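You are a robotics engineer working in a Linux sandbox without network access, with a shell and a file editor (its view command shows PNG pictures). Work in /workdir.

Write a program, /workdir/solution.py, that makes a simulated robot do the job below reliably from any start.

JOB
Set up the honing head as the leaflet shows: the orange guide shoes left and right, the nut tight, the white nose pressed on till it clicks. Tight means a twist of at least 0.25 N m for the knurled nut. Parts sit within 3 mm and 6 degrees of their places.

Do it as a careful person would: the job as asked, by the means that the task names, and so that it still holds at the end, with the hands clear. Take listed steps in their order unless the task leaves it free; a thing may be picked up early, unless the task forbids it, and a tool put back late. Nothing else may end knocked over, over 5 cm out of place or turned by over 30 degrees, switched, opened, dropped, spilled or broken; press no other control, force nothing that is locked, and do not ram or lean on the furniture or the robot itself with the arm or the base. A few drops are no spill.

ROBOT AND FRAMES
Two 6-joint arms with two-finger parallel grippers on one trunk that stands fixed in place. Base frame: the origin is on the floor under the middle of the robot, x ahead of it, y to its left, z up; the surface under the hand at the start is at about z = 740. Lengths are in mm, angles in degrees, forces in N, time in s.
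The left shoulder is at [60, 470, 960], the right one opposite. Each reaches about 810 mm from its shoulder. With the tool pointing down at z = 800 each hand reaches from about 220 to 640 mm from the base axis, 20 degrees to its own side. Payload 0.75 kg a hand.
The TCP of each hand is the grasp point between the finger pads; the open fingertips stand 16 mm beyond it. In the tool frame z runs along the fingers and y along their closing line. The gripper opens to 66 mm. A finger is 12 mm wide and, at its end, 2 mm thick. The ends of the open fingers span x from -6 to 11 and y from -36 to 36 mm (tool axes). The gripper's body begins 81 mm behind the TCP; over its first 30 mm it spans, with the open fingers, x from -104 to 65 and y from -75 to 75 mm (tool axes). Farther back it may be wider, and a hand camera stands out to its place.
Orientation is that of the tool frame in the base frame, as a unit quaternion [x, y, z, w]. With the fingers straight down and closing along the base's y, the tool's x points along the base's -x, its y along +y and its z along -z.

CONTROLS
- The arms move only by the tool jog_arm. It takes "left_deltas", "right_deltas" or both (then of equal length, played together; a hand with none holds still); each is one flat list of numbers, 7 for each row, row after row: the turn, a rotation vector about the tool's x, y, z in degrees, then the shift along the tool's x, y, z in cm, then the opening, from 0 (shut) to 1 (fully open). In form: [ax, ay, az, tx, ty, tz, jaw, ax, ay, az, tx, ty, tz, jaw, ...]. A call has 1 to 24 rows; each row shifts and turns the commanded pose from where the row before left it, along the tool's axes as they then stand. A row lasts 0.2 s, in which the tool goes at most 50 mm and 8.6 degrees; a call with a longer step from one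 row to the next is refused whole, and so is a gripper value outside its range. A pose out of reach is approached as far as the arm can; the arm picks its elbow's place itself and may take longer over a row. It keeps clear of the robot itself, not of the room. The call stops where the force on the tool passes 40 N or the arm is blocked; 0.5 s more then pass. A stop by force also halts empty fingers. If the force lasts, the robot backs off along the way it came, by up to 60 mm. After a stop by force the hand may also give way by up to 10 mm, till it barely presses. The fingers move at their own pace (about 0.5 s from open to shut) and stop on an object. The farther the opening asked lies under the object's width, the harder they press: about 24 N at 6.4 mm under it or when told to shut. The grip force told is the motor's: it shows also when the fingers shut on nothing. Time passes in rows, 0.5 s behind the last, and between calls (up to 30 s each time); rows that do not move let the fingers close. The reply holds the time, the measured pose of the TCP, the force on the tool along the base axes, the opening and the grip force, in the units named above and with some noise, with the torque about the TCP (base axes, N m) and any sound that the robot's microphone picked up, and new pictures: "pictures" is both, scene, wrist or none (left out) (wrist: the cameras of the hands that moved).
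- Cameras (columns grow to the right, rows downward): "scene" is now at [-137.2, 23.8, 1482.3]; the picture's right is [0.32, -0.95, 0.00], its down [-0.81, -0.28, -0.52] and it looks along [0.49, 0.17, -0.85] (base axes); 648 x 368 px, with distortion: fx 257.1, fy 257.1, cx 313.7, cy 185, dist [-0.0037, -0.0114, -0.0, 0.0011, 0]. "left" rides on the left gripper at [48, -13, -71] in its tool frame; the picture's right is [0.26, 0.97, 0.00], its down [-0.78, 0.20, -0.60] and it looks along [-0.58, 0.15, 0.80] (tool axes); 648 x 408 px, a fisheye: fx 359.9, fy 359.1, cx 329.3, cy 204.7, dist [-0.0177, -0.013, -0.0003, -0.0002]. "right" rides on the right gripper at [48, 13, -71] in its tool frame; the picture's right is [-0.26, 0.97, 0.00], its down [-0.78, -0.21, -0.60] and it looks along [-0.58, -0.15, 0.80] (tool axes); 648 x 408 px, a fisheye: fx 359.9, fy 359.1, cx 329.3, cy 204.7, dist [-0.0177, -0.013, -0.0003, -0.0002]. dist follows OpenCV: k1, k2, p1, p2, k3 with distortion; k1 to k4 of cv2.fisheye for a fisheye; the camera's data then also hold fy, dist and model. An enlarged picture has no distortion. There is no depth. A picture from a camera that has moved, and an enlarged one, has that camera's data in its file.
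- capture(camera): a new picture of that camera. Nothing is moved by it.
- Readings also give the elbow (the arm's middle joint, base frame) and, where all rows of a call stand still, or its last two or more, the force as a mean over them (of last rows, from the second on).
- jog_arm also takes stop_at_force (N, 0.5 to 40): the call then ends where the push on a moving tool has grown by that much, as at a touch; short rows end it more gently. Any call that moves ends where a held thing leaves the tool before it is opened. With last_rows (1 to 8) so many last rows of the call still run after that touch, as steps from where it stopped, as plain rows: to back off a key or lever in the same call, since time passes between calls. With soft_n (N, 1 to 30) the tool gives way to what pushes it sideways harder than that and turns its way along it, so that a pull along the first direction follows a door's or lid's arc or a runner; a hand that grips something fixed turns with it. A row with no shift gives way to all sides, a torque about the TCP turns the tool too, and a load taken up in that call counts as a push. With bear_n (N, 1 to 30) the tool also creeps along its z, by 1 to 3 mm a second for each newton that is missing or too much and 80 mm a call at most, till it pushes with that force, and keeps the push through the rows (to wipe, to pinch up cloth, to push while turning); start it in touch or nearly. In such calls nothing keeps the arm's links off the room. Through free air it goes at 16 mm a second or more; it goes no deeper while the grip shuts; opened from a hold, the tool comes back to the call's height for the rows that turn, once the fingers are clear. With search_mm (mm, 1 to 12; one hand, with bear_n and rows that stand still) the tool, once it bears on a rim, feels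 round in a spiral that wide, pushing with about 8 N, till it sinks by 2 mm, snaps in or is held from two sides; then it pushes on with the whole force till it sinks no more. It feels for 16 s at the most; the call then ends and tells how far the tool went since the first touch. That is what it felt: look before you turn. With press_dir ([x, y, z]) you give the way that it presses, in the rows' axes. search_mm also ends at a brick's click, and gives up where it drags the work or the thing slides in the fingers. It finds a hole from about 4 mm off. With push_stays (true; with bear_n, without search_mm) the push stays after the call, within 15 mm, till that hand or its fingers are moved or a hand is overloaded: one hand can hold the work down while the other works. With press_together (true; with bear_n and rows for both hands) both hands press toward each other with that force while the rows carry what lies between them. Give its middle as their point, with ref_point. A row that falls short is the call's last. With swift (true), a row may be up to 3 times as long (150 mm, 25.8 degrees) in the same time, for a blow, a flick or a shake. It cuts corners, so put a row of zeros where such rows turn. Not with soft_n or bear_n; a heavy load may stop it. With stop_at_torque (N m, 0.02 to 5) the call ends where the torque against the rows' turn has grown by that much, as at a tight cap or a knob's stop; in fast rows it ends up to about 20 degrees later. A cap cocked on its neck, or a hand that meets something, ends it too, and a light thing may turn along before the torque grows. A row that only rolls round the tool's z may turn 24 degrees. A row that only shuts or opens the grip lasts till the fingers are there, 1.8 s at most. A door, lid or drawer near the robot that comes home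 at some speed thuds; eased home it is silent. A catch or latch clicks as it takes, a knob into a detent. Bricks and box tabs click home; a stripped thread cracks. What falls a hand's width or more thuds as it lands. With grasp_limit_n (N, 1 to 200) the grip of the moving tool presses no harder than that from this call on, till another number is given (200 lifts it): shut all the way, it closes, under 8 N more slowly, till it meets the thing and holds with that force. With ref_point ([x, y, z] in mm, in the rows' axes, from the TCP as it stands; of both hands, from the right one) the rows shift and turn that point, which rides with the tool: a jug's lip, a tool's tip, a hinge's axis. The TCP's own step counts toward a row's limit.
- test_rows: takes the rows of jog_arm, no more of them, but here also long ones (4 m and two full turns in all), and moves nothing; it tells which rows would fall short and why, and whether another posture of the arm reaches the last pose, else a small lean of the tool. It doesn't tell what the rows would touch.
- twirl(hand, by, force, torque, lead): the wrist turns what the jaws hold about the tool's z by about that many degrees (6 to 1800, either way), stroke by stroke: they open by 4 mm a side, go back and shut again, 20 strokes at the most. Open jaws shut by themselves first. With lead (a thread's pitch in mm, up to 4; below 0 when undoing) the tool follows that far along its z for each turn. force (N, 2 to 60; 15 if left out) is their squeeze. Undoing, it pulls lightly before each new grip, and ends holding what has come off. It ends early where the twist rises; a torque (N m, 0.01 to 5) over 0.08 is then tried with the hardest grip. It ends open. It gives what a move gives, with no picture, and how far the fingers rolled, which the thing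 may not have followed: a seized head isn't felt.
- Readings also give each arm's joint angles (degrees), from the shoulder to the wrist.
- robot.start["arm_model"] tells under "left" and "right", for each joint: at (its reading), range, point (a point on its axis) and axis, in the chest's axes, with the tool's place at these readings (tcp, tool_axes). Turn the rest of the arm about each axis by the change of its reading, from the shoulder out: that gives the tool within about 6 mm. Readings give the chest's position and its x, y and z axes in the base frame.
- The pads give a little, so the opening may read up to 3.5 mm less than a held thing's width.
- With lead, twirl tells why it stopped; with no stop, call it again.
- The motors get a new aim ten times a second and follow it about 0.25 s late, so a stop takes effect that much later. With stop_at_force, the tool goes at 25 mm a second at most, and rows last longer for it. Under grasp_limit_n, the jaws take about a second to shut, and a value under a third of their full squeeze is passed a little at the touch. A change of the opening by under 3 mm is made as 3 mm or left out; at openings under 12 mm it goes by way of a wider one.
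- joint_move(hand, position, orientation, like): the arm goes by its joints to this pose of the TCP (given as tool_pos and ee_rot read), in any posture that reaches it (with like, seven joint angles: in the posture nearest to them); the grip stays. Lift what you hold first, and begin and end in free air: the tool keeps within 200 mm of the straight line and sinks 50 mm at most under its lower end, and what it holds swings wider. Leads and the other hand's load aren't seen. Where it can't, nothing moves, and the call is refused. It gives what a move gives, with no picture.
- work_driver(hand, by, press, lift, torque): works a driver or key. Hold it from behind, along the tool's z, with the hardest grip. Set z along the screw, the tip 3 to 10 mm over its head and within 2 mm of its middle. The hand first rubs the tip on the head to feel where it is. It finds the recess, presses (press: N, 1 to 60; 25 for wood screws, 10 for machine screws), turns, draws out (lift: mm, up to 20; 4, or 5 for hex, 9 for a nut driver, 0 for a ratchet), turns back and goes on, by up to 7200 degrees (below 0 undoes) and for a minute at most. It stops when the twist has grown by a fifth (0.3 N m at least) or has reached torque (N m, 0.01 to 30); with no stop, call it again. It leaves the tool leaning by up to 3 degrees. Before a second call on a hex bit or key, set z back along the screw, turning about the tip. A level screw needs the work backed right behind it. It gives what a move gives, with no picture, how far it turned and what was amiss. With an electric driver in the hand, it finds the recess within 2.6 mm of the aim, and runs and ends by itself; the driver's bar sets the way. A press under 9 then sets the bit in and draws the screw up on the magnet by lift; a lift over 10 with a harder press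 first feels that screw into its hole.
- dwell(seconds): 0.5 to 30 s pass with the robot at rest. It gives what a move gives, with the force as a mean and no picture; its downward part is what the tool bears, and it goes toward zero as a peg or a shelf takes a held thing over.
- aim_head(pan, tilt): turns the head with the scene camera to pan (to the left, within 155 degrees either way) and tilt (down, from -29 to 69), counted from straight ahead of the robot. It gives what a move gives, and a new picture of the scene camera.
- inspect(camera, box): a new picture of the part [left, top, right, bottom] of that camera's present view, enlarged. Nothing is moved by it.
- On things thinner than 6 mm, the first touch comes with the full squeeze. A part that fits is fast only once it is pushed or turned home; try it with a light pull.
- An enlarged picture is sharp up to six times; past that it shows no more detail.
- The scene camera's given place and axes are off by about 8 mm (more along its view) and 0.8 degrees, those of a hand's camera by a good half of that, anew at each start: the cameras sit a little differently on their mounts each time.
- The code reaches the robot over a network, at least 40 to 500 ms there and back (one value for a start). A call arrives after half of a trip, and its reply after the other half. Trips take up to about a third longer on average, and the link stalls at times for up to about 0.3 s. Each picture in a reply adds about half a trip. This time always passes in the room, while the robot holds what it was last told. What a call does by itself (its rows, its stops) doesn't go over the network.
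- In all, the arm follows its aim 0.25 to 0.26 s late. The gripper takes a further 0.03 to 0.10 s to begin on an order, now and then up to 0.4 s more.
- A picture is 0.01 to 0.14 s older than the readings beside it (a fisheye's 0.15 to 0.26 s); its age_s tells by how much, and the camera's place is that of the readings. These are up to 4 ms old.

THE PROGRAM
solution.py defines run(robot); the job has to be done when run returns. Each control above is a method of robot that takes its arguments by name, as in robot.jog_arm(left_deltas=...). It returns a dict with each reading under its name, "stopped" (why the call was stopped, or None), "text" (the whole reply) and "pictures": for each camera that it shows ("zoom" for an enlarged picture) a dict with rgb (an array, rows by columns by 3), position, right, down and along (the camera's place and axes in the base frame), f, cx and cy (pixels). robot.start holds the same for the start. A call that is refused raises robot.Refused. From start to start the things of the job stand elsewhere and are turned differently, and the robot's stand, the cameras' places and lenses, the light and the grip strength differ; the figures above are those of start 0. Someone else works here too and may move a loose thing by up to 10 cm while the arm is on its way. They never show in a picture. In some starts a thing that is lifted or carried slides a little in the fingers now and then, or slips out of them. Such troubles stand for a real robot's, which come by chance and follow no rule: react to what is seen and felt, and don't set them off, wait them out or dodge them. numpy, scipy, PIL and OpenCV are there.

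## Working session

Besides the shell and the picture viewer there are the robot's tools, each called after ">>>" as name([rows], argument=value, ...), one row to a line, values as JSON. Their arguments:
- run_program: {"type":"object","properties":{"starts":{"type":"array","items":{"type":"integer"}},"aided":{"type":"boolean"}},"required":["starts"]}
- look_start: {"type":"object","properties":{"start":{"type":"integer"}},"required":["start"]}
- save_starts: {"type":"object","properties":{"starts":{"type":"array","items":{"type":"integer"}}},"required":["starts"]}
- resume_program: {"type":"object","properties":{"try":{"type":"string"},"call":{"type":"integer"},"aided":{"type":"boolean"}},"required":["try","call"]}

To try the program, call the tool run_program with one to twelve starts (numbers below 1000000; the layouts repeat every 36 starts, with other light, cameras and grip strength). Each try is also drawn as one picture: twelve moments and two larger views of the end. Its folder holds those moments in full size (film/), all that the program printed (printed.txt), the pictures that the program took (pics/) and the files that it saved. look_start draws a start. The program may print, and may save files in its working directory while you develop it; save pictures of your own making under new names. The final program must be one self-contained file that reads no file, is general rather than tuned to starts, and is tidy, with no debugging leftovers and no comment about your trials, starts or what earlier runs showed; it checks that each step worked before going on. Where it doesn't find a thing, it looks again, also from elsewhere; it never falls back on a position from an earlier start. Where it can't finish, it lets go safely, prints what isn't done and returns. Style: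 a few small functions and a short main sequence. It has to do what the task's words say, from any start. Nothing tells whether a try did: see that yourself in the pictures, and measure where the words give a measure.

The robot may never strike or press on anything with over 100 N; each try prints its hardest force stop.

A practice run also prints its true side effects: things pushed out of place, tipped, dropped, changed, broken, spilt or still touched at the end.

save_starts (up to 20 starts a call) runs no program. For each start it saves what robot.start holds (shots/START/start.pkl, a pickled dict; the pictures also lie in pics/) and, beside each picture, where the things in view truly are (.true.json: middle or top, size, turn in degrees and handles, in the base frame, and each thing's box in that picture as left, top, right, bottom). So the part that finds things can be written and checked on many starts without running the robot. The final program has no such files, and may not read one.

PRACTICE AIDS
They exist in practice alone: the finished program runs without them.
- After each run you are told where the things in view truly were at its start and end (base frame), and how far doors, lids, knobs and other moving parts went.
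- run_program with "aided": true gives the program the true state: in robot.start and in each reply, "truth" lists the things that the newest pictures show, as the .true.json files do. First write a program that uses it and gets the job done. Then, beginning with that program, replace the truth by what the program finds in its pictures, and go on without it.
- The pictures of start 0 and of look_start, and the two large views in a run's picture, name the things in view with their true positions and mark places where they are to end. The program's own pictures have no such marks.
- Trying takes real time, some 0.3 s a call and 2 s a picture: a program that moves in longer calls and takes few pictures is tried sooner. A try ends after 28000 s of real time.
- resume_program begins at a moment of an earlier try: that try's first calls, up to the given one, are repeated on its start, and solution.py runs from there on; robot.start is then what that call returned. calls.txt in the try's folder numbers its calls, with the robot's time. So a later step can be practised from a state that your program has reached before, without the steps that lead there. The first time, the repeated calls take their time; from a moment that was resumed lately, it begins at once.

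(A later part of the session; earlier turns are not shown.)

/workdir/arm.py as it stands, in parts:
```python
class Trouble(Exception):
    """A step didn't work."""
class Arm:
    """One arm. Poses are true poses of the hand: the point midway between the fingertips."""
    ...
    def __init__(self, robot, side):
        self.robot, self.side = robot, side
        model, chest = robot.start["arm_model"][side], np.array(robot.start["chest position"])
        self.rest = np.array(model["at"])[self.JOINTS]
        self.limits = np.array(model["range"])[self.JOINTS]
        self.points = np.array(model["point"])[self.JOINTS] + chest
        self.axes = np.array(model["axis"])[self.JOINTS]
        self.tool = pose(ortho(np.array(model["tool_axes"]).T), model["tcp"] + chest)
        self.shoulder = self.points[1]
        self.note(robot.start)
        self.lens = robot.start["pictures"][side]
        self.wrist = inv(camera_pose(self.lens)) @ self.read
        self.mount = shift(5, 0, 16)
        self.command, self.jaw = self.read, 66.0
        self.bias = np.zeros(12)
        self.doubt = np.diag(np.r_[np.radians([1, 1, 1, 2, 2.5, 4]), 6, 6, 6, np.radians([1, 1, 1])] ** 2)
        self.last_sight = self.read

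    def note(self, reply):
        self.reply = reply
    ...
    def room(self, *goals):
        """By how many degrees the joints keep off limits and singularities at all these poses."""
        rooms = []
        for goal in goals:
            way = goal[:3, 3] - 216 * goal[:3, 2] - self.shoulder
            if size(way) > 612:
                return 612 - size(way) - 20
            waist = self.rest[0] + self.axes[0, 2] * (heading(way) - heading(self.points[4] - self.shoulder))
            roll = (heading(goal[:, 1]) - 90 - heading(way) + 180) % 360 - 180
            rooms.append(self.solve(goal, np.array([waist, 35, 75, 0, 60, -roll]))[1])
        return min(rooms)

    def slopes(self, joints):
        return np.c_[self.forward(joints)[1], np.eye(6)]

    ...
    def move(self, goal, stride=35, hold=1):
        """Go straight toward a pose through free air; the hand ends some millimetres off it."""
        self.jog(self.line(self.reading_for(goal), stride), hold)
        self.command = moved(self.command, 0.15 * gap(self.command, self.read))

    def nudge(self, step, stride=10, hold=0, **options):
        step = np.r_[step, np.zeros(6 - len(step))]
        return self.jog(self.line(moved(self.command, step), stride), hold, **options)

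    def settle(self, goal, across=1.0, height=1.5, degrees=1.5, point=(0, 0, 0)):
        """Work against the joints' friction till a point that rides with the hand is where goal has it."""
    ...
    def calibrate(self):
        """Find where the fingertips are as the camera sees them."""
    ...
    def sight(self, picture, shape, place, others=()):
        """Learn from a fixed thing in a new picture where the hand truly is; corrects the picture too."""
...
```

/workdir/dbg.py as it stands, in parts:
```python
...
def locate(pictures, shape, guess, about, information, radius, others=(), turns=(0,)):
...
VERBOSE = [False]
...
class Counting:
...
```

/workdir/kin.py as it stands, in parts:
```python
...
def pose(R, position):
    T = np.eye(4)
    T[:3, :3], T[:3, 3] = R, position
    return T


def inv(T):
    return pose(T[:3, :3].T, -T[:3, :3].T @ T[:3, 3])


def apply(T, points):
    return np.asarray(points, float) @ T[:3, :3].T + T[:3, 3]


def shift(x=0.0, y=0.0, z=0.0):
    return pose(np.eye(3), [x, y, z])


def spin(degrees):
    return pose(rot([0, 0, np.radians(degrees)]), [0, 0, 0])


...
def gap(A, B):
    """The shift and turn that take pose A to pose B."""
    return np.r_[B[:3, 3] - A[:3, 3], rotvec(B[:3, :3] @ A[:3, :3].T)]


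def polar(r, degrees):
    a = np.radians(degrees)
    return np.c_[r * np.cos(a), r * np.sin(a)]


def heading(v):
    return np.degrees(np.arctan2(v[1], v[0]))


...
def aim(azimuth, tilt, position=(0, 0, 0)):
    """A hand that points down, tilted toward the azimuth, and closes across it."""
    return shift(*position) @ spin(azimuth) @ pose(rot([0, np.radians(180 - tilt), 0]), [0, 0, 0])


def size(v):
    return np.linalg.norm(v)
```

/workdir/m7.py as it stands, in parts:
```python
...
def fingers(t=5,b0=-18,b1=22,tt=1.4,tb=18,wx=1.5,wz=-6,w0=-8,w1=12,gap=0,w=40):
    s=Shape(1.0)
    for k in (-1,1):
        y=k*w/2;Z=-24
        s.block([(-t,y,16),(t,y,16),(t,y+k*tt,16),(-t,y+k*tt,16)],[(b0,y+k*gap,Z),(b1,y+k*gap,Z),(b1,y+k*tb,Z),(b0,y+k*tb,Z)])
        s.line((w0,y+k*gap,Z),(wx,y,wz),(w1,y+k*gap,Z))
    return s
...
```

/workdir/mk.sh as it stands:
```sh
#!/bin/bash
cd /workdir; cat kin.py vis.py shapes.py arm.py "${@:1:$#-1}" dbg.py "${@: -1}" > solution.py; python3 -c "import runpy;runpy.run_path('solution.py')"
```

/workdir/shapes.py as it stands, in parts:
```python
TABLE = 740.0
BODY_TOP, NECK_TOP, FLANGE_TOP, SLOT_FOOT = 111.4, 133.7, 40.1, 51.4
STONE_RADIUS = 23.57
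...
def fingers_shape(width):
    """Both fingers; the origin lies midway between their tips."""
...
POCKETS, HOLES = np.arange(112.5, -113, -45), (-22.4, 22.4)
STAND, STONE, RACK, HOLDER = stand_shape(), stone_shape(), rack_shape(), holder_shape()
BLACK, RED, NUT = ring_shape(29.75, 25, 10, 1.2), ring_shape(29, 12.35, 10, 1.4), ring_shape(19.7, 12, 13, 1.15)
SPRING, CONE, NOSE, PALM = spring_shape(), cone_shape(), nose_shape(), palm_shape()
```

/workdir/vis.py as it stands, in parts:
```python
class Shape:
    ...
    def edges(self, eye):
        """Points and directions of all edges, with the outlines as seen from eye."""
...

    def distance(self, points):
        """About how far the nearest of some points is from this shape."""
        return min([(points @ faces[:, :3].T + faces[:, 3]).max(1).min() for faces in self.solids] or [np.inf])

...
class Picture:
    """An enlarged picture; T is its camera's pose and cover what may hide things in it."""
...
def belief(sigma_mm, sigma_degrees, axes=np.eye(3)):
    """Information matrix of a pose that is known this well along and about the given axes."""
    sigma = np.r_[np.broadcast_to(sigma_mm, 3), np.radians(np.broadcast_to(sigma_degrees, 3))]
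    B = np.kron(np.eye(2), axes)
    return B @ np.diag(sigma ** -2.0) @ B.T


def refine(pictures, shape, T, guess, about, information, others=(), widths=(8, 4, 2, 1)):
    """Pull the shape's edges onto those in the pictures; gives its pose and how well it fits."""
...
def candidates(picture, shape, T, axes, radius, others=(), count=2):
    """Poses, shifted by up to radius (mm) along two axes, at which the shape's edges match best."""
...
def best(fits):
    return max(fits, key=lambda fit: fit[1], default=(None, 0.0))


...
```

```bash
cd /workdir && cat > cell.py <<'EOF'


class Part:
    """A loose part. It is taken with the fingertips at the point hold, and belongs at seat on the stand."""

    def __init__(self, name, shape, seat, hold, width, skin=None, colour=None):
        self.name, self.shape, self.seat, self.hold, self.width = name, shape, seat, hold, width
        self.skin, self.colour = skin, colour
        self.round = shape is not STONE
        self.pose = None

    def grip(self, turn, tilt):
        """The hand's pose in the part's frame."""
        if self.round:
            return aim(turn, tilt, [0, 0, self.hold])
        return aim(turn, tilt, [0, 0, self.hold] if turn % 180 else [-5.5, 0, self.hold - 1])

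    def across(self, grip):
        return 18.8 if not self.round and abs(grip[0, 1]) > 0.7 else self.width

    def has_colour(self, picture, T):
        change = np.log(picture.colour(apply(T, self.skin)) / self.colour)
        return np.ptp(change) < 0.35 and abs(change.mean()) < 0.45


def circle(r, z):
    return np.c_[polar(r, np.arange(0, 360, 20)), np.full(18, z)]


def apart(a, A, b, B):
    """About how far two shapes at their poses are from each other."""
    if size(A[:3, 3] - B[:3, 3]) > 320:
        return 100
    return min(a.distance(apply(inv(A) @ B, b.points[::3])), b.distance(apply(inv(B) @ A, a.points[::3])))


def upright(T):
    return shift(*T[:3, 3]) @ spin(heading(T[:, 0]))


def search(picture, shape, yaws=(0,), accept=lambda T: True):
    """Where a shape stands on the table in front of the robot, or None."""
    found = []
    for yaw in yaws:
        guess = shift(460, 0, TABLE) @ spin(yaw)
        for T in candidates(picture, shape, guess, np.eye(3, 2) * [0.55, 1], 440, count=20 // len(yaws)):
            if accept(T):
                found.append(refine([picture], shape, T, T, T[:3, 3], belief([10, 10, 3], [0.3, 0.3, 6]), (), (2, 1, 1)))
    T, score = best(found)
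    return shift(*T[:2, 3], TABLE) @ spin(heading(T[:, 0])) if score > 0.7 else None


class Cell:
    """The robot, and what it knows about the things in front of it."""

    def __init__(self, robot):
        self.robot = robot
        self.left, self.right = self.arms = Arm(robot, "left"), Arm(robot, "right")
        self.stand = self.rack = self.holder = None
        self.parts = []

    def things(self, but=None):
        fixed = [(STAND, self.stand), (RACK, self.rack), (HOLDER, self.holder)]
        loose = [(part.shape, part.pose) for part in self.parts if part is not but]
        return [(shape, T) for shape, T in fixed + loose if T is not None]

    def clearance(self, hand, opening, part):
        """How near the open gripper comes to anything but the part."""
        gripper = (fingers_shape(opening), PALM)
        near = [apart(a, hand, b, T) for a in gripper for b, T in self.things(part)]
        return min(near + [apply(hand, PALM.points)[:, 2].min() - TABLE - 10])

    def travel(self, arm, goal, height=205):
        """Go up, across at the given height over the table, and down."""
        for T in (arm.hand, goal):
            if T[2, 3] < TABLE + height - 10:
                arm.move(arm.within_reach(shift(z=TABLE + height - T[2, 3]) @ T), hold=0)
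        arm.move(goal)

    def park(self, arm):
        side = np.sign(arm.shoulder[1])
        goal = aim(-10 * side, 0, [280, 440 * side, TABLE + 200])
        if size(arm.hand[:3, 3] - goal[:3, 3]) > 40:
            self.travel(arm, goal)

    def overview(self):
        """The table as the head sees it, with the arms out of the way."""
        for arm in self.arms:
            self.park(arm)
        view = self.robot.aim_head(pan=0, tilt=50)["pictures"]["scene"]
        half = view["f"] * np.array([0.46, 0.26])
        centre = np.array([view["cx"], view["cy"]])
        box = [int(x) for x in np.r_[centre - half, centre + half]]
        return Picture(self.robot.inspect(camera="scene", box=box)["pictures"]["zoom"])

    def find(self, picture, part):
        def accept(T):
            free = all(apart(part.shape, shift(z=3) @ T, *thing) > -3 for thing in self.things(part))
            return part.has_colour(picture, T) and free
        part.pose = search(picture, part.shape, accept=accept)

    def look(self, arm, part, radius, others=None):
        """See where a part that isn't in the hand lies."""
        middle = apply(part.pose, part.shape.points.mean(0))
        picture = arm.picture(middle, np.ptp(part.shape.points, axis=0).max() + 2 * radius + 10)
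        T, score = locate([picture], part.shape, part.pose, middle, belief(radius / 2, [0.7, 0.7, 5]),
                          radius, self.things(part), (0, -5, 5) if radius > 10 and not part.round else (0,))
        if score < 0.4:
            raise Trouble(f"the {part.name} isn't where it was")
        part.pose = T

    def look_held(self, arm, part):
        """See how the part sits in the fingers."""
        guess = arm.hand @ arm.held
        picture = arm.picture(apply(guess, part.shape.points.mean(0)), np.ptp(part.shape.points, axis=0).max() + 25)
        hand = arm.hand
        T, score = locate([picture], part.shape, hand @ arm.held, hand[:3, 3], belief(2, 3), 6, self.things(part))
        if score < 0.4:
            raise Trouble(f"the {part.name} isn't seen in the fingers")
        arm.held, part.pose = inv(hand) @ T, T

    def opening(self, part, grip):
        return min(66, part.across(grip) + 16)

    def pick(self, arm, part, grip, fixture=None):
        arm.jaw = self.opening(part, grip)
        self.travel(arm, part.pose @ grip @ shift(z=-90))
        if fixture:
            arm.sight(arm.picture(apply(part.pose, [0, 0, 20]), 170), *fixture, self.things(None)[3:])
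        self.look(arm, part, 8 if fixture else 25)
        arm.move(part.pose @ grip @ shift(z=-40))
        arm.settle(part.pose @ grip @ shift(z=-24), 2, 4)
        self.look(arm, part, 6)
        arm.settle(part.pose @ grip @ shift(z=-10), 1, 2, 3)
        arm.settle(part.pose @ grip, 0.8, 1, 9)
        self.look(arm, part, 4)
        arm.settle(part.pose @ grip, 1, 1.2, 9)
        arm.held = inv(arm.hand) @ part.pose
        arm.grip(0)
        print('gripped', part.name, arm.width, arm.reply[arm.side + '_grasp_force'], inv(arm.held)[:3, 3])
        if not -4.5 < arm.width - part.across(grip) < 1.5:
            raise Trouble(f"the fingers missed the {part.name}")
        arm.nudge([0, 0, 55], stride=8, hold=1)
        self.look_held(arm, part)
        print('held', inv(arm.held)[:3, 3], np.degrees(gap(grip, inv(arm.held))[3:]), arm.width)

    def watch(self, part):
        """Measure the part in the left hand against the stand, with both hands' cameras."""
        left, pictures = self.left, []
        for arm in (self.right, left):
            guess = left.hand @ left.held
            picture = arm.picture(apply(guess, [0, 0, 0]), 140)
            if arm is not left:
                picture.cover += [(fingers_shape(left.width), left.hand), (PALM, left.hand)]
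            if arm.sight(picture, STAND, self.stand, [(part.shape, guess)] + self.things(part)[1:]):
                pictures.append(picture)
        hand = left.hand
        for picture in pictures:
            T, score = locate([picture], part.shape, hand @ left.held, hand[:3, 3], belief(1.5, 2), 4, self.things(part))
            g = gap(self.stand @ part.seat, T); print('    single', g[:3], np.degrees(g[3:]))
        T, score = locate(pictures, part.shape, hand @ left.held, hand[:3, 3], belief(1.5, 2), 4, self.things(part))
        g = gap(self.stand @ part.seat, T); print('    joint ', g[:3], np.degrees(g[3:]))
        left.held, part.pose = inv(hand) @ T, T

    def vantage(self):
        self.right.jaw = 66
        self.travel(self.right, self.stand @ aim(60, 38, [0, 0, BODY_TOP]) @ shift(x=5, z=-175))
        self.right.sight(self.right.picture(apply(self.stand, [0, 0, 70]), 170), STAND, self.stand, self.things()[1:])


def survey(cell):
    for arm in cell.arms:
        cell.park(arm)
        arm.calibrate()
    picture = cell.overview()
    cell.stand = search(picture, STAND, range(-20, 21, 10))
    cell.rack = search(picture, RACK, range(-10, 11, 5))
    cell.holder = search(picture, HOLDER, range(-20, 21, 10))
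    black = Part("black ring", BLACK, shift(z=FLANGE_TOP), 3.5, 59.5, circle(27.5, 10), (0.45, 0.45, 0.46))
    red = Part("red ring", RED, shift(z=BODY_TOP), 3.5, 58, circle(21, 10), (1.15, 0.35, 0.28))
    nut = Part("nut", NUT, shift(z=BODY_TOP + 10), 5, 39.5, circle(16, 13), (1.26, 1.02, 0.43))
    nose = Part("nose", NOSE, shift(z=150), 8, 26, circle(5, 25), (1.6, 1.55, 1.48))
    for part in (black, red, nut, nose):
        cell.find(picture, part)
        cell.parts.append(part)
    pockets = [cell.rack @ shift(y=y, z=4) for y in POCKETS]
    face = [(-9.3, y, z) for y in (-2, 0, 2) for z in (30, 40, 50)]
    pockets.sort(key=lambda T: -np.divide(*picture.colour(apply(T, face))[:2]))
    stones = []
    for T, angle in zip(pockets, (90, -90, 30, -30, 150, -150)):
        name = "guide shoe" if abs(angle) == 90 else "stone"
        stones.append(Part(name, STONE, spin(angle + 180) @ shift(-STONE_RADIUS, 0, SLOT_FOOT), 49, 11.6))
        stones[-1].pose = T
    spring = Part("spring", SPRING, shift(z=60), 37, 15)
    cone = Part("feed cone", CONE, shift(z=90), 52, 10)
    cone.pose, spring.pose = (cell.holder @ shift(y=y, z=4) for y in HOLES)
    cell.parts = [black, *stones, spring, cone, red, nut, nose]
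EOF
python3 - <<'EOF'
s=open('/workdir/arm.py').read()
s=s.replace('''    def slopes(self''','''    def within_reach(self, goal):
        """The goal, drawn toward the shoulder as far as the arm needs."""
        inward = np.r_[polar(5, heading(self.shoulder - goal[:3, 3]))[0], 0]
        while size(goal[:3, 3] - 216 * goal[:3, 2] - self.shoulder) > 592 and size((goal[:3, 3] - self.shoulder)[:2]) > 300:
            goal = shift(*inward) @ goal
        return goal

    def slopes(self''').replace("        self.last_sight = self.read\n\n    def note","        self.last_sight, self.held = self.read, None\n\n    def note")
open('/workdir/arm.py','w').write(s)
EOF
cat >> dbg.py <<'EOF'
def plain(o):
    return {k: v for k, v in o.__dict__.items() if v is None or isinstance(v, (np.ndarray, float, int, bool, str))}
def checkpoint(cell, tag):
    st = {k: v for k, v in cell.robot.start.items() if k != 'pictures'}
    st['pictures'] = {k: {a: b for a, b in v.items() if a != 'rgb'} for k, v in cell.robot.start['pictures'].items()}
    d = dict(n=cell.robot.n, start=st, cell=plain(cell), arms=[plain(a) for a in cell.arms], parts=[plain(p) for p in cell.parts],
             shapes=[next(k for k, v in globals().items() if v is p.shape) for p in cell.parts], extra=[(p.skin, p.colour) for p in cell.parts])
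    pickle.dump(d, open(f'ck_{tag}.pkl', 'wb')); print('CHECKPOINT', tag, 'call', cell.robot.n, 't', cell.robot.last['t'] if 't' in cell.robot.last else '')
def restore(robot, blob):
    import base64, zlib
    d = pickle.loads(zlib.decompress(base64.b64decode(blob)))
    now = robot.start; robot.start = d['start']; robot.n = d['n']
    cell = Cell(robot); cell.__dict__.update(d['cell'])
    for a, s in zip(cell.arms, d['arms']): a.__dict__.update(s); a.reply = now
    for p, shape, (skin, colour) in zip(d['parts'], d['shapes'], d['extra']):
        q = Part.__new__(Part); q.__dict__.update(p); q.shape = globals()[shape]; q.skin, q.colour = skin, colour; cell.parts.append(q)
    return cell
EOF
cat > ck.py <<'EOF'
import sys,base64,zlib,pickle
b=open(sys.argv[1],'rb').read()
open('/workdir/state.py','w').write('\nSTATE = '+repr(base64.b64encode(zlib.compress(b)).decode())+'\n');print('call',pickle.loads(b)['n'])
EOF
cat > e8.py <<'EOF'


def run(robot):
    robot = Counting(robot)
    cell = Cell(robot); survey(cell); L, R = cell.arms
    for p in cell.parts: print(p.name, p.pose[:3, 3])
    cell.vantage()
    cell.travel(L, cell.stand @ aim(-40, 20, [0, 0, BODY_TOP]) @ shift(z=-110))
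    L.sight(L.picture(apply(cell.stand, [0, 0, 70]), 170), STAND, cell.stand, cell.things()[1:])
    part = cell.parts[0]
    for attempt in range(3):
        grips = [part.grip(az, 25) for az in range(-120, 61, 15)]
        grip = max(grips, key=lambda g: min(L.room(part.pose @ g, part.pose @ g @ shift(z=-90)), cell.clearance(part.pose @ g, 66, part), 20) - 0.02 * abs(heading(g[:, 2]) + 40))
        print('az', heading(grip[:, 2]), L.room(part.pose @ grip), cell.clearance(part.pose @ grip, 66, part))
        try:
            cell.pick(L, part, grip); break
        except Trouble as t:
            print(t); cell.find(cell.overview(), part); print(part.pose[:3, 3]); cell.vantage()
    checkpoint(cell, 'ring')
    yaw = -40 - heading(inv(L.held)[:, 2])
    goal = lambda z: cell.stand @ shift(z=z) @ spin(yaw) @ inv(L.held)
    part.seat = part.seat @ spin(yaw)
    cell.travel(L, goal(155))
    L.settle(goal(142), 1, 3, 1, L.held[:3, 3]); cell.watch(part)
    L.settle(goal(119), 0.7, 2, 1, L.held[:3, 3]); cell.watch(part)
    VERBOSE[0] = True
    L.settle(goal(114), 0.4, 1, 9, L.held[:3, 3]); cell.watch(part)
    for i in range(16):
        L.nudge([0, 0, -2 if i < 8 else -6])
        if i == 7: cell.watch(part)
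    cell.watch(part)
    L.grip(66)
    R.picture(apply(cell.stand, [0, 0, 60]), 130)
    L.nudge([0, 0, 120])
    R.picture(apply(cell.stand, [0, 0, 60]), 130)
    checkpoint(cell, 'ringdone')
EOF
./mk.sh cell.py e8.py
```

```text
(no output)
```

>>> run_program(starts=[3])

```text
start 3: the program crashed; ended at 23 s after 14 calls; force stops 0; side effects: none; picture: runs/012_start3/film.png
truly, at the start (base frame, mm): lower keeper ring middle [546.0, 192.0, 745.0], turned -122.0 degrees; honing stone middle [580.0, -88.0, 774.0], turned 180.0 degrees; honing stone middle [580.0, -133.0, 774.0], turned 180.0 degrees; honing stone middle [580.0, -178.0, 774.0], turned 180.0 degrees; honing stone middle [580.0, -223.0, 774.0], turned 180.0 degrees; guide shoe middle [580.0, -268.0, 774.0], turned 180.0 degrees; guide shoe middle [580.0, -313.0, 774.0], turned 180.0 degrees; return spring middle [620.0, 262.0, 767.0], turned -90.0 degrees; feed cone middle [620.0, 218.0, 775.0], turned -90.0 degrees; upper keeper ring middle [423.0, 218.0, 745.0], turned -77.0 degrees; knurled nut middle [418.0, 13.0, 746.0], turned -89.0 degrees; pilot nose middle [420.0, -183.0, 753.0], turned -93.0 degrees
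truly, at the end (base frame, mm): lower keeper ring middle [546.0, 192.0, 745.0], turned -122.0 degrees; honing stone middle [580.0, -88.0, 774.0], turned 180.0 degrees; honing stone middle [580.0, -133.0, 774.0], turned 180.0 degrees; honing stone middle [580.0, -178.0, 774.0], turned 180.0 degrees; honing stone middle [580.0, -223.0, 774.0], turned 180.0 degrees; guide shoe middle [580.0, -268.0, 774.0], turned 180.0 degrees; guide shoe middle [580.0, -313.0, 774.0], turned 180.0 degrees; return spring middle [620.0, 262.0, 767.0], turned -90.0 degrees; feed cone middle [620.0, 218.0, 775.0], turned -90.0 degrees; upper keeper ring middle [423.0, 218.0, 745.0], turned -77.0 degrees; knurled nut middle [418.0, 13.0, 746.0], turned -89.0 degrees; pilot nose middle [420.0, -183.0, 753.0], turned -93.0 degrees; leaflet middle [763.0, -141.0, 873.0], turned -82.0 degrees
? s=0.99 r=16 d=[-1.33 -0.76  4.67] w=[-0.29  0.16 -0.45] 0.1s
  L4 ? s=0.98 r=16 d=[ 0.13  4.67 -4.37] w=[-0.05 -0.08  0.36] 0.1s
  L5 ? s=0.98 r=16 d=[-4.62  4.98  2.05] w=[-0.05 -0.08  0.36] 0.1s
  L6 ? s=0.67 r=16 d=[-6.96  6.38  1.21] w=[-0.23 -0.15 -0.6 ] 0.1s
black ring [540.26 180.02 740.  ]
guide shoe [ 570.38 -324.29  744.  ]
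guide shoe [ 570.7  -279.29  744.  ]
stone [ 571.34 -189.29  744.  ]
stone [ 571.66 -144.29  744.  ]
stone [ 571.02 -234.29  744.  ]
stone [571.98 -99.3  744.  ]
spring [618.37 251.17 744.  ]
feed cone [618.45 206.37 744.  ]
red ring [417.15 207.59 740.  ]
nut [410.52   3.02 740.  ]
nose [ 411.41 -193.2   740.  ]
  L7 STAND s=0.79 r=35 d=[-0.63  6.11 -5.55] w=[-2.64 -3.03  5.12] 0.6s
  L8 STAND s=0.82 r=35 d=[10.18 13.79 -1.96] w=[ 1.57  1.11 -1.19] 0.7s
Traceback (most recent call last):
  File "solution.py", line 895, in run
    grip = max(grips, key=lambda g: min(L.room(part.pose @ g, part.pose @ g @ shift(z=-90)), cell.clearance(part.pose @ g, 66, part), 20) - 0.02 * abs(heading(g[:, 2]) + 40))
  File "solution.py", line 895, in <lambda>
    grip = max(grips, key=lambda g: min(L.room(part.pose @ g, part.pose @ g @ shift(z=-90)), cell.clearance(part.pose @ g, 66, part), 20) - 0.02 * abs(heading(g[:, 2]) + 40))
                                                                                             ~~~~~~~~~~~~~~^^^^^^^^^^^^^^^^^^^^^^^^^
  File "solution.py", line 687, in clearance
    near = [apart(a, hand, b, T) for a in gripper for b, T in self.things(part)]
            ~~~~~^^^^^^^^^^^^^^^
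  File "solution.py", line 651, in apart
    return min(a.distance(apply(inv(A) @ B, b.points[::3])), b.distance(apply(inv(B) @ A, a.points[::3])))
               ~~~~~~~~~~^^^^^^^^^^^^^^^^^^^^^^^^^^^^^^^^^^
  File "solution.py", line 149, in distance
    return min([(points @ faces[:, :3].T + faces[:, 3]).max(1).min() for faces in self.solids] or [np.inf])
                ~~~~~~~~~~~~~~~~~~~~~~~~~~~~~~~~~~~~~~~~~~~~~~~~~~^^
ValueError: zero-size array to reduction operation minimum which has no identity
```

```bash
cd /workdir; cut -c1-200 runs/012_start3/printed.txt | head -110
```

```text
  L1 ? s=0.88 r=16 d=[ 5.84 -1.42 -2.42] w=[0.41 0.25 1.51] 0.1s
  L2 ? s=0.99 r=16 d=[ 3.43 -0.48 -1.74] w=[-0.29  0.16 -0.45] 0.1s
  L3 ? s=0.99 r=16 d=[-1.33 -0.76  4.67] w=[-0.29  0.16 -0.45] 0.1s
  L4 ? s=0.98 r=16 d=[ 0.13  4.67 -4.37] w=[-0.05 -0.08  0.36] 0.1s
  L5 ? s=0.98 r=16 d=[-4.62  4.98  2.05] w=[-0.05 -0.08  0.36] 0.1s
  L6 ? s=0.67 r=16 d=[-6.96  6.38  1.21] w=[-0.23 -0.15 -0.6 ] 0.1s
black ring [540.26 180.02 740.  ]
guide shoe [ 570.38 -324.29  744.  ]
guide shoe [ 570.7  -279.29  744.  ]
stone [ 571.34 -189.29  744.  ]
stone [ 571.66 -144.29  744.  ]
stone [ 571.02 -234.29  744.  ]
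stone [571.98 -99.3  744.  ]
spring [618.37 251.17 744.  ]
feed cone [618.45 206.37 744.  ]
red ring [417.15 207.59 740.  ]
nut [410.52   3.02 740.  ]
nose [ 411.41 -193.2   740.  ]
  L7 STAND s=0.79 r=35 d=[-0.63  6.11 -5.55] w=[-2.64 -3.03  5.12] 0.6s
  L8 STAND s=0.82 r=35 d=[10.18 13.79 -1.96] w=[ 1.57  1.11 -1.19] 0.7s
Traceback (most recent call last):
  File "solution.py", line 895, in run
    grip = max(grips, key=lambda g: min(L.room(part.pose @ g, part.pose @ g @ shift(z=-90)), cell.clearance(part.pose @ g, 66, part), 20) - 0.02 * abs(heading(g[:, 2]) + 40))
  File "solution.py", line 895, in <lambda>
    grip = max(grips, key=lambda g: min(L.room(part.pose @ g, part.pose @ g @ shift(z=-90)), cell.clearance(part.pose @ g, 66, part), 20) - 0.02 * abs(heading(g[:, 2]) + 40))
                                                                                             ~~~~~~~~~~~~~~^^^^^^^^^^^^^^^^^^^^^^^^^
  File "solution.py", line 687, in clearance
    near = [apart(a, hand, b, T) for a in gripper for b, T in self.things(part)]
            ~~~~~^^^^^^^^^^^^^^^
  File "solution.py", line 651, in apart
    return min(a.distance(apply(inv(A) @ B, b.points[::3])), b.distance(apply(inv(B) @ A, a.points[::3])))
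               ~~~~~~~~~~^^^^^^^^^^^^^^^^^^^^^^^^^^^^^^^^^^
  File "solution.py", line 149, in distance
    return min([(points @ faces[:, :3].T + faces[:, 3]).max(1).min() for faces in self.solids] or [np.inf])
                ~~~~~~~~~~~~~~~~~~~~~~~~~~~~~~~~~~~~~~~~~~~~~~~~~~^^
ValueError: zero-size array to reduction operation minimum which has no identity
```

```bash
cd /workdir && python3 - <<'EOF'
s=open('vis.py').read()
s=s.replace('''    def distance(self''','''    @cached_property
    def cloud(self):
        points = self.edges(np.array([500.0, 0, 500]))[0]
        return points[::len(points) // 200 + 1]

    @property
    def middle(self):
        return (self.cloud.min(0) + self.cloud.max(0)) / 2

    @property
    def span(self):
        return np.ptp(self.cloud, axis=0).max()

    def distance(self''')
open('vis.py','w').write(s)
s=open('kin.py').read()
s="from functools import cached_property\n\n"+s
open('kin.py','w').write(s)
s=open('cell.py').read()
s=s.replace("b.points[::3]","b.cloud").replace("a.points[::3]","a.cloud").replace("part.shape.points.mean(0)","part.shape.middle").replace("np.ptp(part.shape.points, axis=0).max()","part.shape.span").replace("PALM.points","PALM.cloud")
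open('cell.py','w').write(s)
s=open('arm.py').read()
s=s.replace("6, 6, 6, np.radians","10, 10, 6, np.radians").replace('''        for goal in goals:
            way =''','''        for goal in goals:
            goal = shift(*-self.bias[6:9]) @ goal
            way =''').replace("size(goal[:3, 3] - 216 * goal[:3, 2] - self.shoulder) > 592","size(goal[:3, 3] - 216 * goal[:3, 2] - self.bias[6:9] - self.shoulder) > 592")
open('arm.py','w').write(s)
EOF
./mk.sh cell.py e8.py
```

```text
(no output)
```

>>> run_program(starts=[3])

```text
start 3: the program ran to its end; ended at 145 s after 152 calls; force stops 4, the hardest at 46 N; side effects: none; picture: runs/013_start3/film.png
truly, at the start (base frame, mm): lower keeper ring middle [546.0, 192.0, 745.0], turned -122.0 degrees; honing stone middle [580.0, -88.0, 774.0], turned 180.0 degrees; honing stone middle [580.0, -133.0, 774.0], turned 180.0 degrees; honing stone middle [580.0, -178.0, 774.0], turned 180.0 degrees; honing stone middle [580.0, -223.0, 774.0], turned 180.0 degrees; guide shoe middle [580.0, -268.0, 774.0], turned 180.0 degrees; guide shoe middle [580.0, -313.0, 774.0], turned 180.0 degrees; return spring middle [620.0, 262.0, 767.0], turned -90.0 degrees; feed cone middle [620.0, 218.0, 775.0], turned -90.0 degrees; upper keeper ring middle [423.0, 218.0, 745.0], turned -77.0 degrees; knurled nut middle [418.0, 13.0, 746.0], turned -89.0 degrees; pilot nose middle [420.0, -183.0, 753.0], turned -93.0 degrees
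truly, at the end (base frame, mm): lower keeper ring middle [556.0, 44.0, 850.0], turned -159.0 degrees; honing stone middle [580.0, -88.0, 774.0], turned 180.0 degrees; honing stone middle [580.0, -133.0, 774.0], turned 180.0 degrees; honing stone middle [580.0, -178.0, 774.0], turned 180.0 degrees; honing stone middle [580.0, -223.0, 774.0], turned 180.0 degrees; guide shoe middle [580.0, -268.0, 774.0], turned 180.0 degrees; guide shoe middle [580.0, -313.0, 774.0], turned 180.0 degrees; return spring middle [620.0, 262.0, 767.0], turned -90.0 degrees; feed cone middle [620.0, 218.0, 775.0], turned -90.0 degrees; upper keeper ring middle [423.0, 218.0, 745.0], turned -77.0 degrees; knurled nut middle [418.0, 13.0, 746.0], turned -89.0 degrees; pilot nose middle [420.0, -183.0, 753.0], turned -93.0 degrees; leaflet middle [763.0, -141.0, 873.0], turned -82.0 degrees
 857.36] lag [14.   0.1  7.7] [-0.1 -0.5 -0.2] F [-5.3, 4.4, 3.0] w 58.3 
    l t=130.5 at [544.72  36.74 857.11] lag [14.7 -0.8  9.4] [-0.3 -0.6 -0.2] F [-2.8, 2.9, 4.6] w 58.3 
    l t=131.2 at [545.49  36.07 856.68] lag [15.4 -1.4 10.9] [-0.5 -0.9 -0.2] F [-0.1, 0.8, 5.1] w 58.3 
    l t=132.1 at [546.11  35.77 856.02] lag [16.  -1.7 12.2] [-0.6 -1.  -0.1] F [3.7, -1.6, 5.4] w 58.3 
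  L28 STAND s=0.77 r=3 d=[ 0.02 -0.01 -0.06] w=[-0.01 -0.01 -0.01] 0.2s
  L29 STAND s=0.82 r=3 d=[-0.01  0.2   0.21] w=[ 0.05  0.04 -0.02] 0.2s
  L30 BLACK s=0.70 r=4 d=[ 1.53  3.15 -1.95] w=[3.72 3.13 0.3 ] 0.1s
    single [ 6.66 -1.34 68.64] [ 1.96  0.31 -0.1 ]
  L31 BLACK s=0.70 r=4 d=[ 0.03  0.04 -0.44] w=[3.86 4.79 0.05] 0.1s
    single [ 5.03 -4.44 70.11] [ 2.09  1.98 -0.32]
  L32 BLACK s=0.59 r=4 d=[-0.2   0.33  0.64] w=[ 2.98  3.13 -1.83] 0.3s
    joint  [ 4.88 -4.27 71.25] [ 1.17  0.34 -2.21]
    l t=134.2 at [546.74  34.79 854.11] lag [16.5 -2.4 16.4] [-0.9 -1.4 -0. ] F [0.6, -0.1, 7.4] w 58.3 
    l t=135.0 at [547.71  34.23 852.88] lag [17.4 -2.9 21.1] [-1.1 -1.7 -0. ] F [0.9, 0.8, 9.7] w 58.3 
    l t=135.8 at [549.32  33.09 851.07] lag [18.9 -4.  25.2] [-1.3 -2.1  0.1] F [-2.4, 1.3, 12.3] w 58.3 
    l t=136.6 at [550.58  31.89 850.26] lag [20.1 -5.1 30.3] [-1.7 -2.4  0. ] F [-10.2, 9.0, 15.8] w 58.3 
    l t=137.3 at [551.42  31.23 848.92] lag [20.9 -5.7 34.9] [-1.9 -2.5 -0. ] F [-9.8, 8.0, 20.2] w 58.3 
    l t=138.2 at [552.02  30.47 847.42] lag [21.4 -6.4 39.3] [-2.2 -2.9  0.1] F [-5.9, 7.0, 23.6] w 58.3 
    l t=139.0 at [552.35  30.26 847.14] lag [21.7 -6.6 45. ] [-2.2 -3.   0.1] F [-9.8, 9.0, 27.3] w 58.3 
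    l t=139.8 at [554.26  28.34 840.07] lag [23.5 -8.4 43.8] [-2.6 -3.5  0. ] F [-3.0, 4.5, 18.9] w 59.0 
  L33 STAND s=0.75 r=3 d=[ 0.29 -0.22 -0.4 ] w=[ 0.07  0.02 -0.13] 0.2s
  L34 STAND s=0.73 r=3 d=[ 0.29 -0.12 -0.99] w=[ 0.05 -0.   -0.09] 0.2s
  L35 BLACK s=0.23 r=4 d=[-1.69  2.8   1.34] w=[ 1.33 -2.22  0.17] 0.1s
    single [12.12 -9.09 54.56] [ 0.58 -4.39 -1.99]
  L36 BLACK s=0.19 r=4 d=[ 2.08 -0.14  2.59] w=[-2.02 -0.98  0.05] 0.1s
    single [ 15.8  -12.25  55.84] [-2.8  -3.21 -2.03]
  L37 BLACK s=0.22 r=4 d=[-2.35  2.55  1.39] w=[1.66 1.45 0.03] 0.2s
    joint  [11.22 -9.33 54.52] [ 0.83 -0.71 -2.11]
    l t=141.8 at [544.18  35.31 803.58] lag [14.3 -2.1  7.1] [-0.6 -0.5  0.1] F [1.1, -0.7, 2.0] w 66.0 
    l t=145.2 at [539.06  40.5  897.36] lag [  9.9   2.7 -18.6] [ 1.3  1.2 -0.2] F [1.1, 0.9, -4.4] w 66.0 
CHECKPOINT ringdone call 152 t
```

```bash
cd /workdir; cut -c1-200 runs/013_start3/printed.txt | sed -n 19,125p
```

```text
  L7 STAND s=0.80 r=35 d=[-0.73  6.27 -5.36] w=[-2.66 -3.01  5.18] 0.6s
  L8 STAND s=0.82 r=35 d=[ 9.87 13.49 -2.58] w=[ 1.5   1.19 -1.19] 0.7s
az -14.999999999999998 21.68586526093695 28.100216888929992
  L9 BLACK s=0.69 r=25 d=[1.61 1.32 0.83] w=[-0.16 -0.7  -0.01] 0.2s
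  settle l True calls 8 #26 miss [-1.78  0.44 -3.77] [-0.4 -0.8  0. ] q [ 34.  40.  87. -20.  34.  40.]
  L10 BLACK s=0.46 r=6 d=[ 1.97 -0.8  -0.29] w=[-0.23 -0.12  4.04] 0.2s
  settle l True calls 7 #34 miss [ 0.39  0.34 -1.44] [-0.3 -0.3 -0.2] q [ 34.  43.  85. -24.  34.  48.]
    l t=48.2 at [549.1  174.84 755.26] lag [ 45.6 -32.5  58.7] [-3.6 -7.6 -3.8] F [-1.4, 0.9, 2.5] w 66.0 stopped in row 2 (left hand): the force on the tool passed its limit at 45 N (the readings are
    l t=54.2 at [549.43 174.8  757.91] lag [ 40.  -35.   83.3] [-2.9 -8.3 -2.4] F [-2.1, 1.2, 4.0] w 66.0 stopped in row 2 (left hand): the force on the tool passed its limit at 46 N (the readings are
    l t=59.8 at [546.63 178.76 750.2 ] lag [ 29.3 -22.7  60. ] [-2.5 -7.4 -1.4] F [-2.1, 0.9, 3.0] w 65.8 stopped in row 1 (left hand): the force on the tool passed its limit at 40 N (the readings are
    l t=64.8 at [545.5  178.03 751.4 ] lag [ 17.9 -18.9  48.4] [-2.1 -5.5 -1.4] F [-2.4, 1.4, 0.6] w 66.0 stopped in row 1 (left hand): the force on the tool passed its limit at 43 N (the readings are
  settle l False calls 25 #59 miss [-1.62  2.5  -7.35] [10.3 28.   8.7] q [  34.   43.  107. -150.   28.  168.]
  L11 BLACK s=0.55 r=4 d=[ 2.28 -0.79  3.61] w=[-0.58  0.2  -0.18] 0.2s
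  settle l False calls 25 #85 miss [ 0.24 -2.1   2.4 ] [0.8 1.7 0.2] q [ 34.  44.  86. -26.  29.  49.]
gripped black ring 58.3 33.1 [0.13 2.15 1.13]
  L12 BLACK s=0.67 r=6 d=[ 1.6   1.87 -3.17] w=[0.77 1.1  0.14] 0.2s
held [-1.89  0.66  4.26] [-2.08 -2.5  -0.42] 58.3
CHECKPOINT ring call 88 t 
  settle l True calls 2 #93 miss [ 0.58  0.61 -2.2 ] [ 0.1  0.3 -0.2] q [40. 44. 55. -1. 54.  2.]
  L13 STAND s=0.83 r=3 d=[ 0.07  0.19 -0.06] w=[-0.1   0.01 -0.11] 0.2s
  L14 STAND s=0.88 r=8 d=[ 0.13  0.29 -0.07] w=[-0.04 -0.02 -0.03] 0.2s
  L15 BLACK s=0.77 r=4 d=[ 0.74  1.33 -3.11] w=[-0.42 -0.04  0.09] 0.1s
    single [  0.32   0.26 101.04] [-0.47 -0.16  0.28]
  L16 BLACK s=0.76 r=4 d=[ 0.01  0.07 -0.12] w=[-0.21  0.15  0.02] 0.1s
    single [ -0.43  -0.99 104.02] [-0.25  0.03  0.2 ]
  L17 BLACK s=0.54 r=4 d=[-0.51 -0.88 -1.39] w=[-0.83  0.72  4.41] 0.3s
    joint  [ -0.89  -1.87 102.74] [-0.87  0.6   4.6 ]
  settle l False calls 25 #120 miss [-4.19  2.56 -7.63] [0.4 0.2 0.1] q [40. 46. 55.  2. 52. -4.]
  L18 STAND s=0.80 r=3 d=[ 0.05  0.21 -0.08] w=[-0.04 -0.03 -0.03] 0.2s
  L19 STAND s=0.85 r=3 d=[-0.05 -0.57  0.09] w=[ 0.02  0.01 -0.07] 0.2s
  L20 BLACK s=0.74 r=4 d=[1.48 2.55 0.3 ] w=[-0.65 -1.95  0.16] 0.1s
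    single [ 6.41 -0.12 86.71] [-0.97 -2.18  0.07]
  L21 BLACK s=0.75 r=4 d=[0.48 0.73 1.35] w=[-0.47 -1.76  0.09] 0.2s
    single [ 5.38 -1.92 87.75] [-0.79 -1.99  0.01]
  L22 BLACK s=0.72 r=4 d=[0.26 0.93 1.57] w=[-0.76 -1.54  2.59] 0.4s
    joint  [ 5.24 -1.71 87.98] [-1.07 -1.77  2.51]
    l t=122.1 at [540.51  41.   852.52] lag [13.3  0.3  0.3] [-0.  -0.2 -0.1] F [6.4, -4.2, 1.6] w 58.3 
    l t=122.9 at [539.8   41.2  854.13] lag [11.7  1.7 -3.6] [ 0.4  0.1 -0.2] F [-8.4, 6.5, -1.4] w 58.3 
    l t=123.7 at [541.47  39.64 861.26] lag [11.3  2.1 -1.4] [ 0.2  0.  -0.2] F [-10.2, 9.5, -0.8] w 58.3 
    l t=124.4 at [541.3  39.7 858.4] lag [11.2  2.  -1. ] [ 0.5  0.3 -0.2] F [-9.9, 7.7, 0.6] w 58.3 
  settle l True calls 4 #126 miss [ 0.36  0.03 -0.31] [ 0.4  1.1 -2.4] q [40. 47. 57.  2. 51. -4.]
  L23 STAND s=0.79 r=3 d=[-0.    0.28  0.04] w=[-0.03  0.03 -0.08] 0.2s
  L24 STAND s=0.83 r=3 d=[ 0.32 -0.05 -0.08] w=[-0.02 -0.02  0.04] 0.2s
  L25 BLACK s=0.67 r=4 d=[ 1.12  1.46 -1.71] w=[-0.04 -0.58  0.08] 0.1s
    single [ 1.38  0.96 72.67] [-0.47 -1.7   2.38]
  L26 BLACK s=0.73 r=4 d=[ 0.37 -0.3  -0.4 ] w=[ 0.1  -0.33  0.03] 0.1s
    single [ 0.61 -0.8  73.97] [-0.33 -1.44  2.33]
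  L27 BLACK s=0.70 r=4 d=[ 0.25 -0.08 -0.27] w=[-0.14 -0.38 -2.85] 0.3s
    joint  [ 0.44 -0.66 74.11] [-0.6  -1.48 -0.54]
    l t=126.6 at [542.1   39.2  859.16] lag [12.2  1.5  1.6] [ 0.3 -0.1 -0.2] F [-4.1, 3.2, 0.6] w 58.3 
    l t=127.4 at [542.61  38.77 859.09] lag [12.7  1.1  3.5] [ 0.1 -0.2 -0.1] F [-4.1, 4.0, 0.1] w 58.3 
    l t=128.2 at [542.71  38.37 858.3 ] lag [12.8  0.7  4.7] [ 0.1 -0.2 -0.1] F [-3.0, 2.6, 1.8] w 58.3 
    l t=128.9 at [543.04  38.05 857.31] lag [13.1  0.4  5.7] [ 0.1 -0.3 -0.1] F [-7.0, 6.5, 1.6] w 58.3 
    l t=129.7 at [543.98  37.69 857.36] lag [14.   0.1  7.7] [-0.1 -0.5 -0.2] F [-5.3, 4.4, 3.0] w 58.3 
    l t=130.5 at [544.72  36.74 857.11] lag [14.7 -0.8  9.4] [-0.3 -0.6 -0.2] F [-2.8, 2.9, 4.6] w 58.3 
    l t=131.2 at [545.49  36.07 856.68] lag [15.4 -1.4 10.9] [-0.5 -0.9 -0.2] F [-0.1, 0.8, 5.1] w 58.3 
    l t=132.1 at [546.11  35.77 856.02] lag [16.  -1.7 12.2] [-0.6 -1.  -0.1] F [3.7, -1.6, 5.4] w 58.3 
  L28 STAND s=0.77 r=3 d=[ 0.02 -0.01 -0.06] w=[-0.01 -0.01 -0.01] 0.2s
  L29 STAND s=0.82 r=3 d=[-0.01  0.2   0.21] w=[ 0.05  0.04 -0.02] 0.2s
  L30 BLACK s=0.70 r=4 d=[ 1.53  3.15 -1.95] w=[3.72 3.13 0.3 ] 0.1s
    single [ 6.66 -1.34 68.64] [ 1.96  0.31 -0.1 ]
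  L31 BLACK s=0.70 r=4 d=[ 0.03  0.04 -0.44] w=[3.86 4.79 0.05] 0.1s
    single [ 5.03 -4.44 70.11] [ 2.09  1.98 -0.32]
  L32 BLACK s=0.59 r=4 d=[-0.2   0.33  0.64] w=[ 2.98  3.13 -1.83] 0.3s
    joint  [ 4.88 -4.27 71.25] [ 1.17  0.34 -2.21]
    l t=134.2 at [546.74  34.79 854.11] lag [16.5 -2.4 16.4] [-0.9 -1.4 -0. ] F [0.6, -0.1, 7.4] w 58.3 
    l t=135.0 at [547.71  34.23 852.88] lag [17.4 -2.9 21.1] [-1.1 -1.7 -0. ] F [0.9, 0.8, 9.7] w 58.3 
    l t=135.8 at [549.32  33.09 851.07] lag [18.9 -4.  25.2] [-1.3 -2.1  0.1] F [-2.4, 1.3, 12.3] w 58.3 
    l t=136.6 at [550.58  31.89 850.26] lag [20.1 -5.1 30.3] [-1.7 -2.4  0. ] F [-10.2, 9.0, 15.8] w 58.3 
    l t=137.3 at [551.42  31.23 848.92] lag [20.9 -5.7 34.9] [-1.9 -2.5 -0. ] F [-9.8, 8.0, 20.2] w 58.3 
    l t=138.2 at [552.02  30.47 847.42] lag [21.4 -6.4 39.3] [-2.2 -2.9  0.1] F [-5.9, 7.0, 23.6] w 58.3 
    l t=139.0 at [552.35  30.26 847.14] lag [21.7 -6.6 45. ] [-2.2 -3.   0.1] F [-9.8, 9.0, 27.3] w 58.3 
    l t=139.8 at [554.26  28.34 840.07] lag [23.5 -8.4 43.8] [-2.6 -3.5  0. ] F [-3.0, 4.5, 18.9] w 59.0 
  L33 STAND s=0.75 r=3 d=[ 0.29 -0.22 -0.4 ] w=[ 0.07  0.02 -0.13] 0.2s
  L34 STAND s=0.73 r=3 d=[ 0.29 -0.12 -0.99] w=[ 0.05 -0.   -0.09] 0.2s
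  L35 BLACK s=0.23 r=4 d=[-1.69  2.8   1.34] w=[ 1.33 -2.22  0.17] 0.1s
    single [12.12 -9.09 54.56] [ 0.58 -4.39 -1.99]
  L36 BLACK s=0.19 r=4 d=[ 2.08 -0.14  2.59] w=[-2.02 -0.98  0.05] 0.1s
    single [ 15.8  -12.25  55.84] [-2.8  -3.21 -2.03]
  L37 BLACK s=0.22 r=4 d=[-2.35  2.55  1.39] w=[1.66 1.45 0.03] 0.2s
    joint  [11.22 -9.33 54.52] [ 0.83 -0.71 -2.11]
    l t=141.8 at [544.18  35.31 803.58] lag [14.3 -2.1  7.1] [-0.6 -0.5  0.1] F [1.1, -0.7, 2.0] w 66.0 
    l t=145.2 at [539.06  40.5  897.36] lag [  9.9   2.7 -18.6] [ 1.3  1.2 -0.2] F [1.1, 0.9, -4.4] w 66.0 
CHECKPOINT ringdone call 152 t 
```

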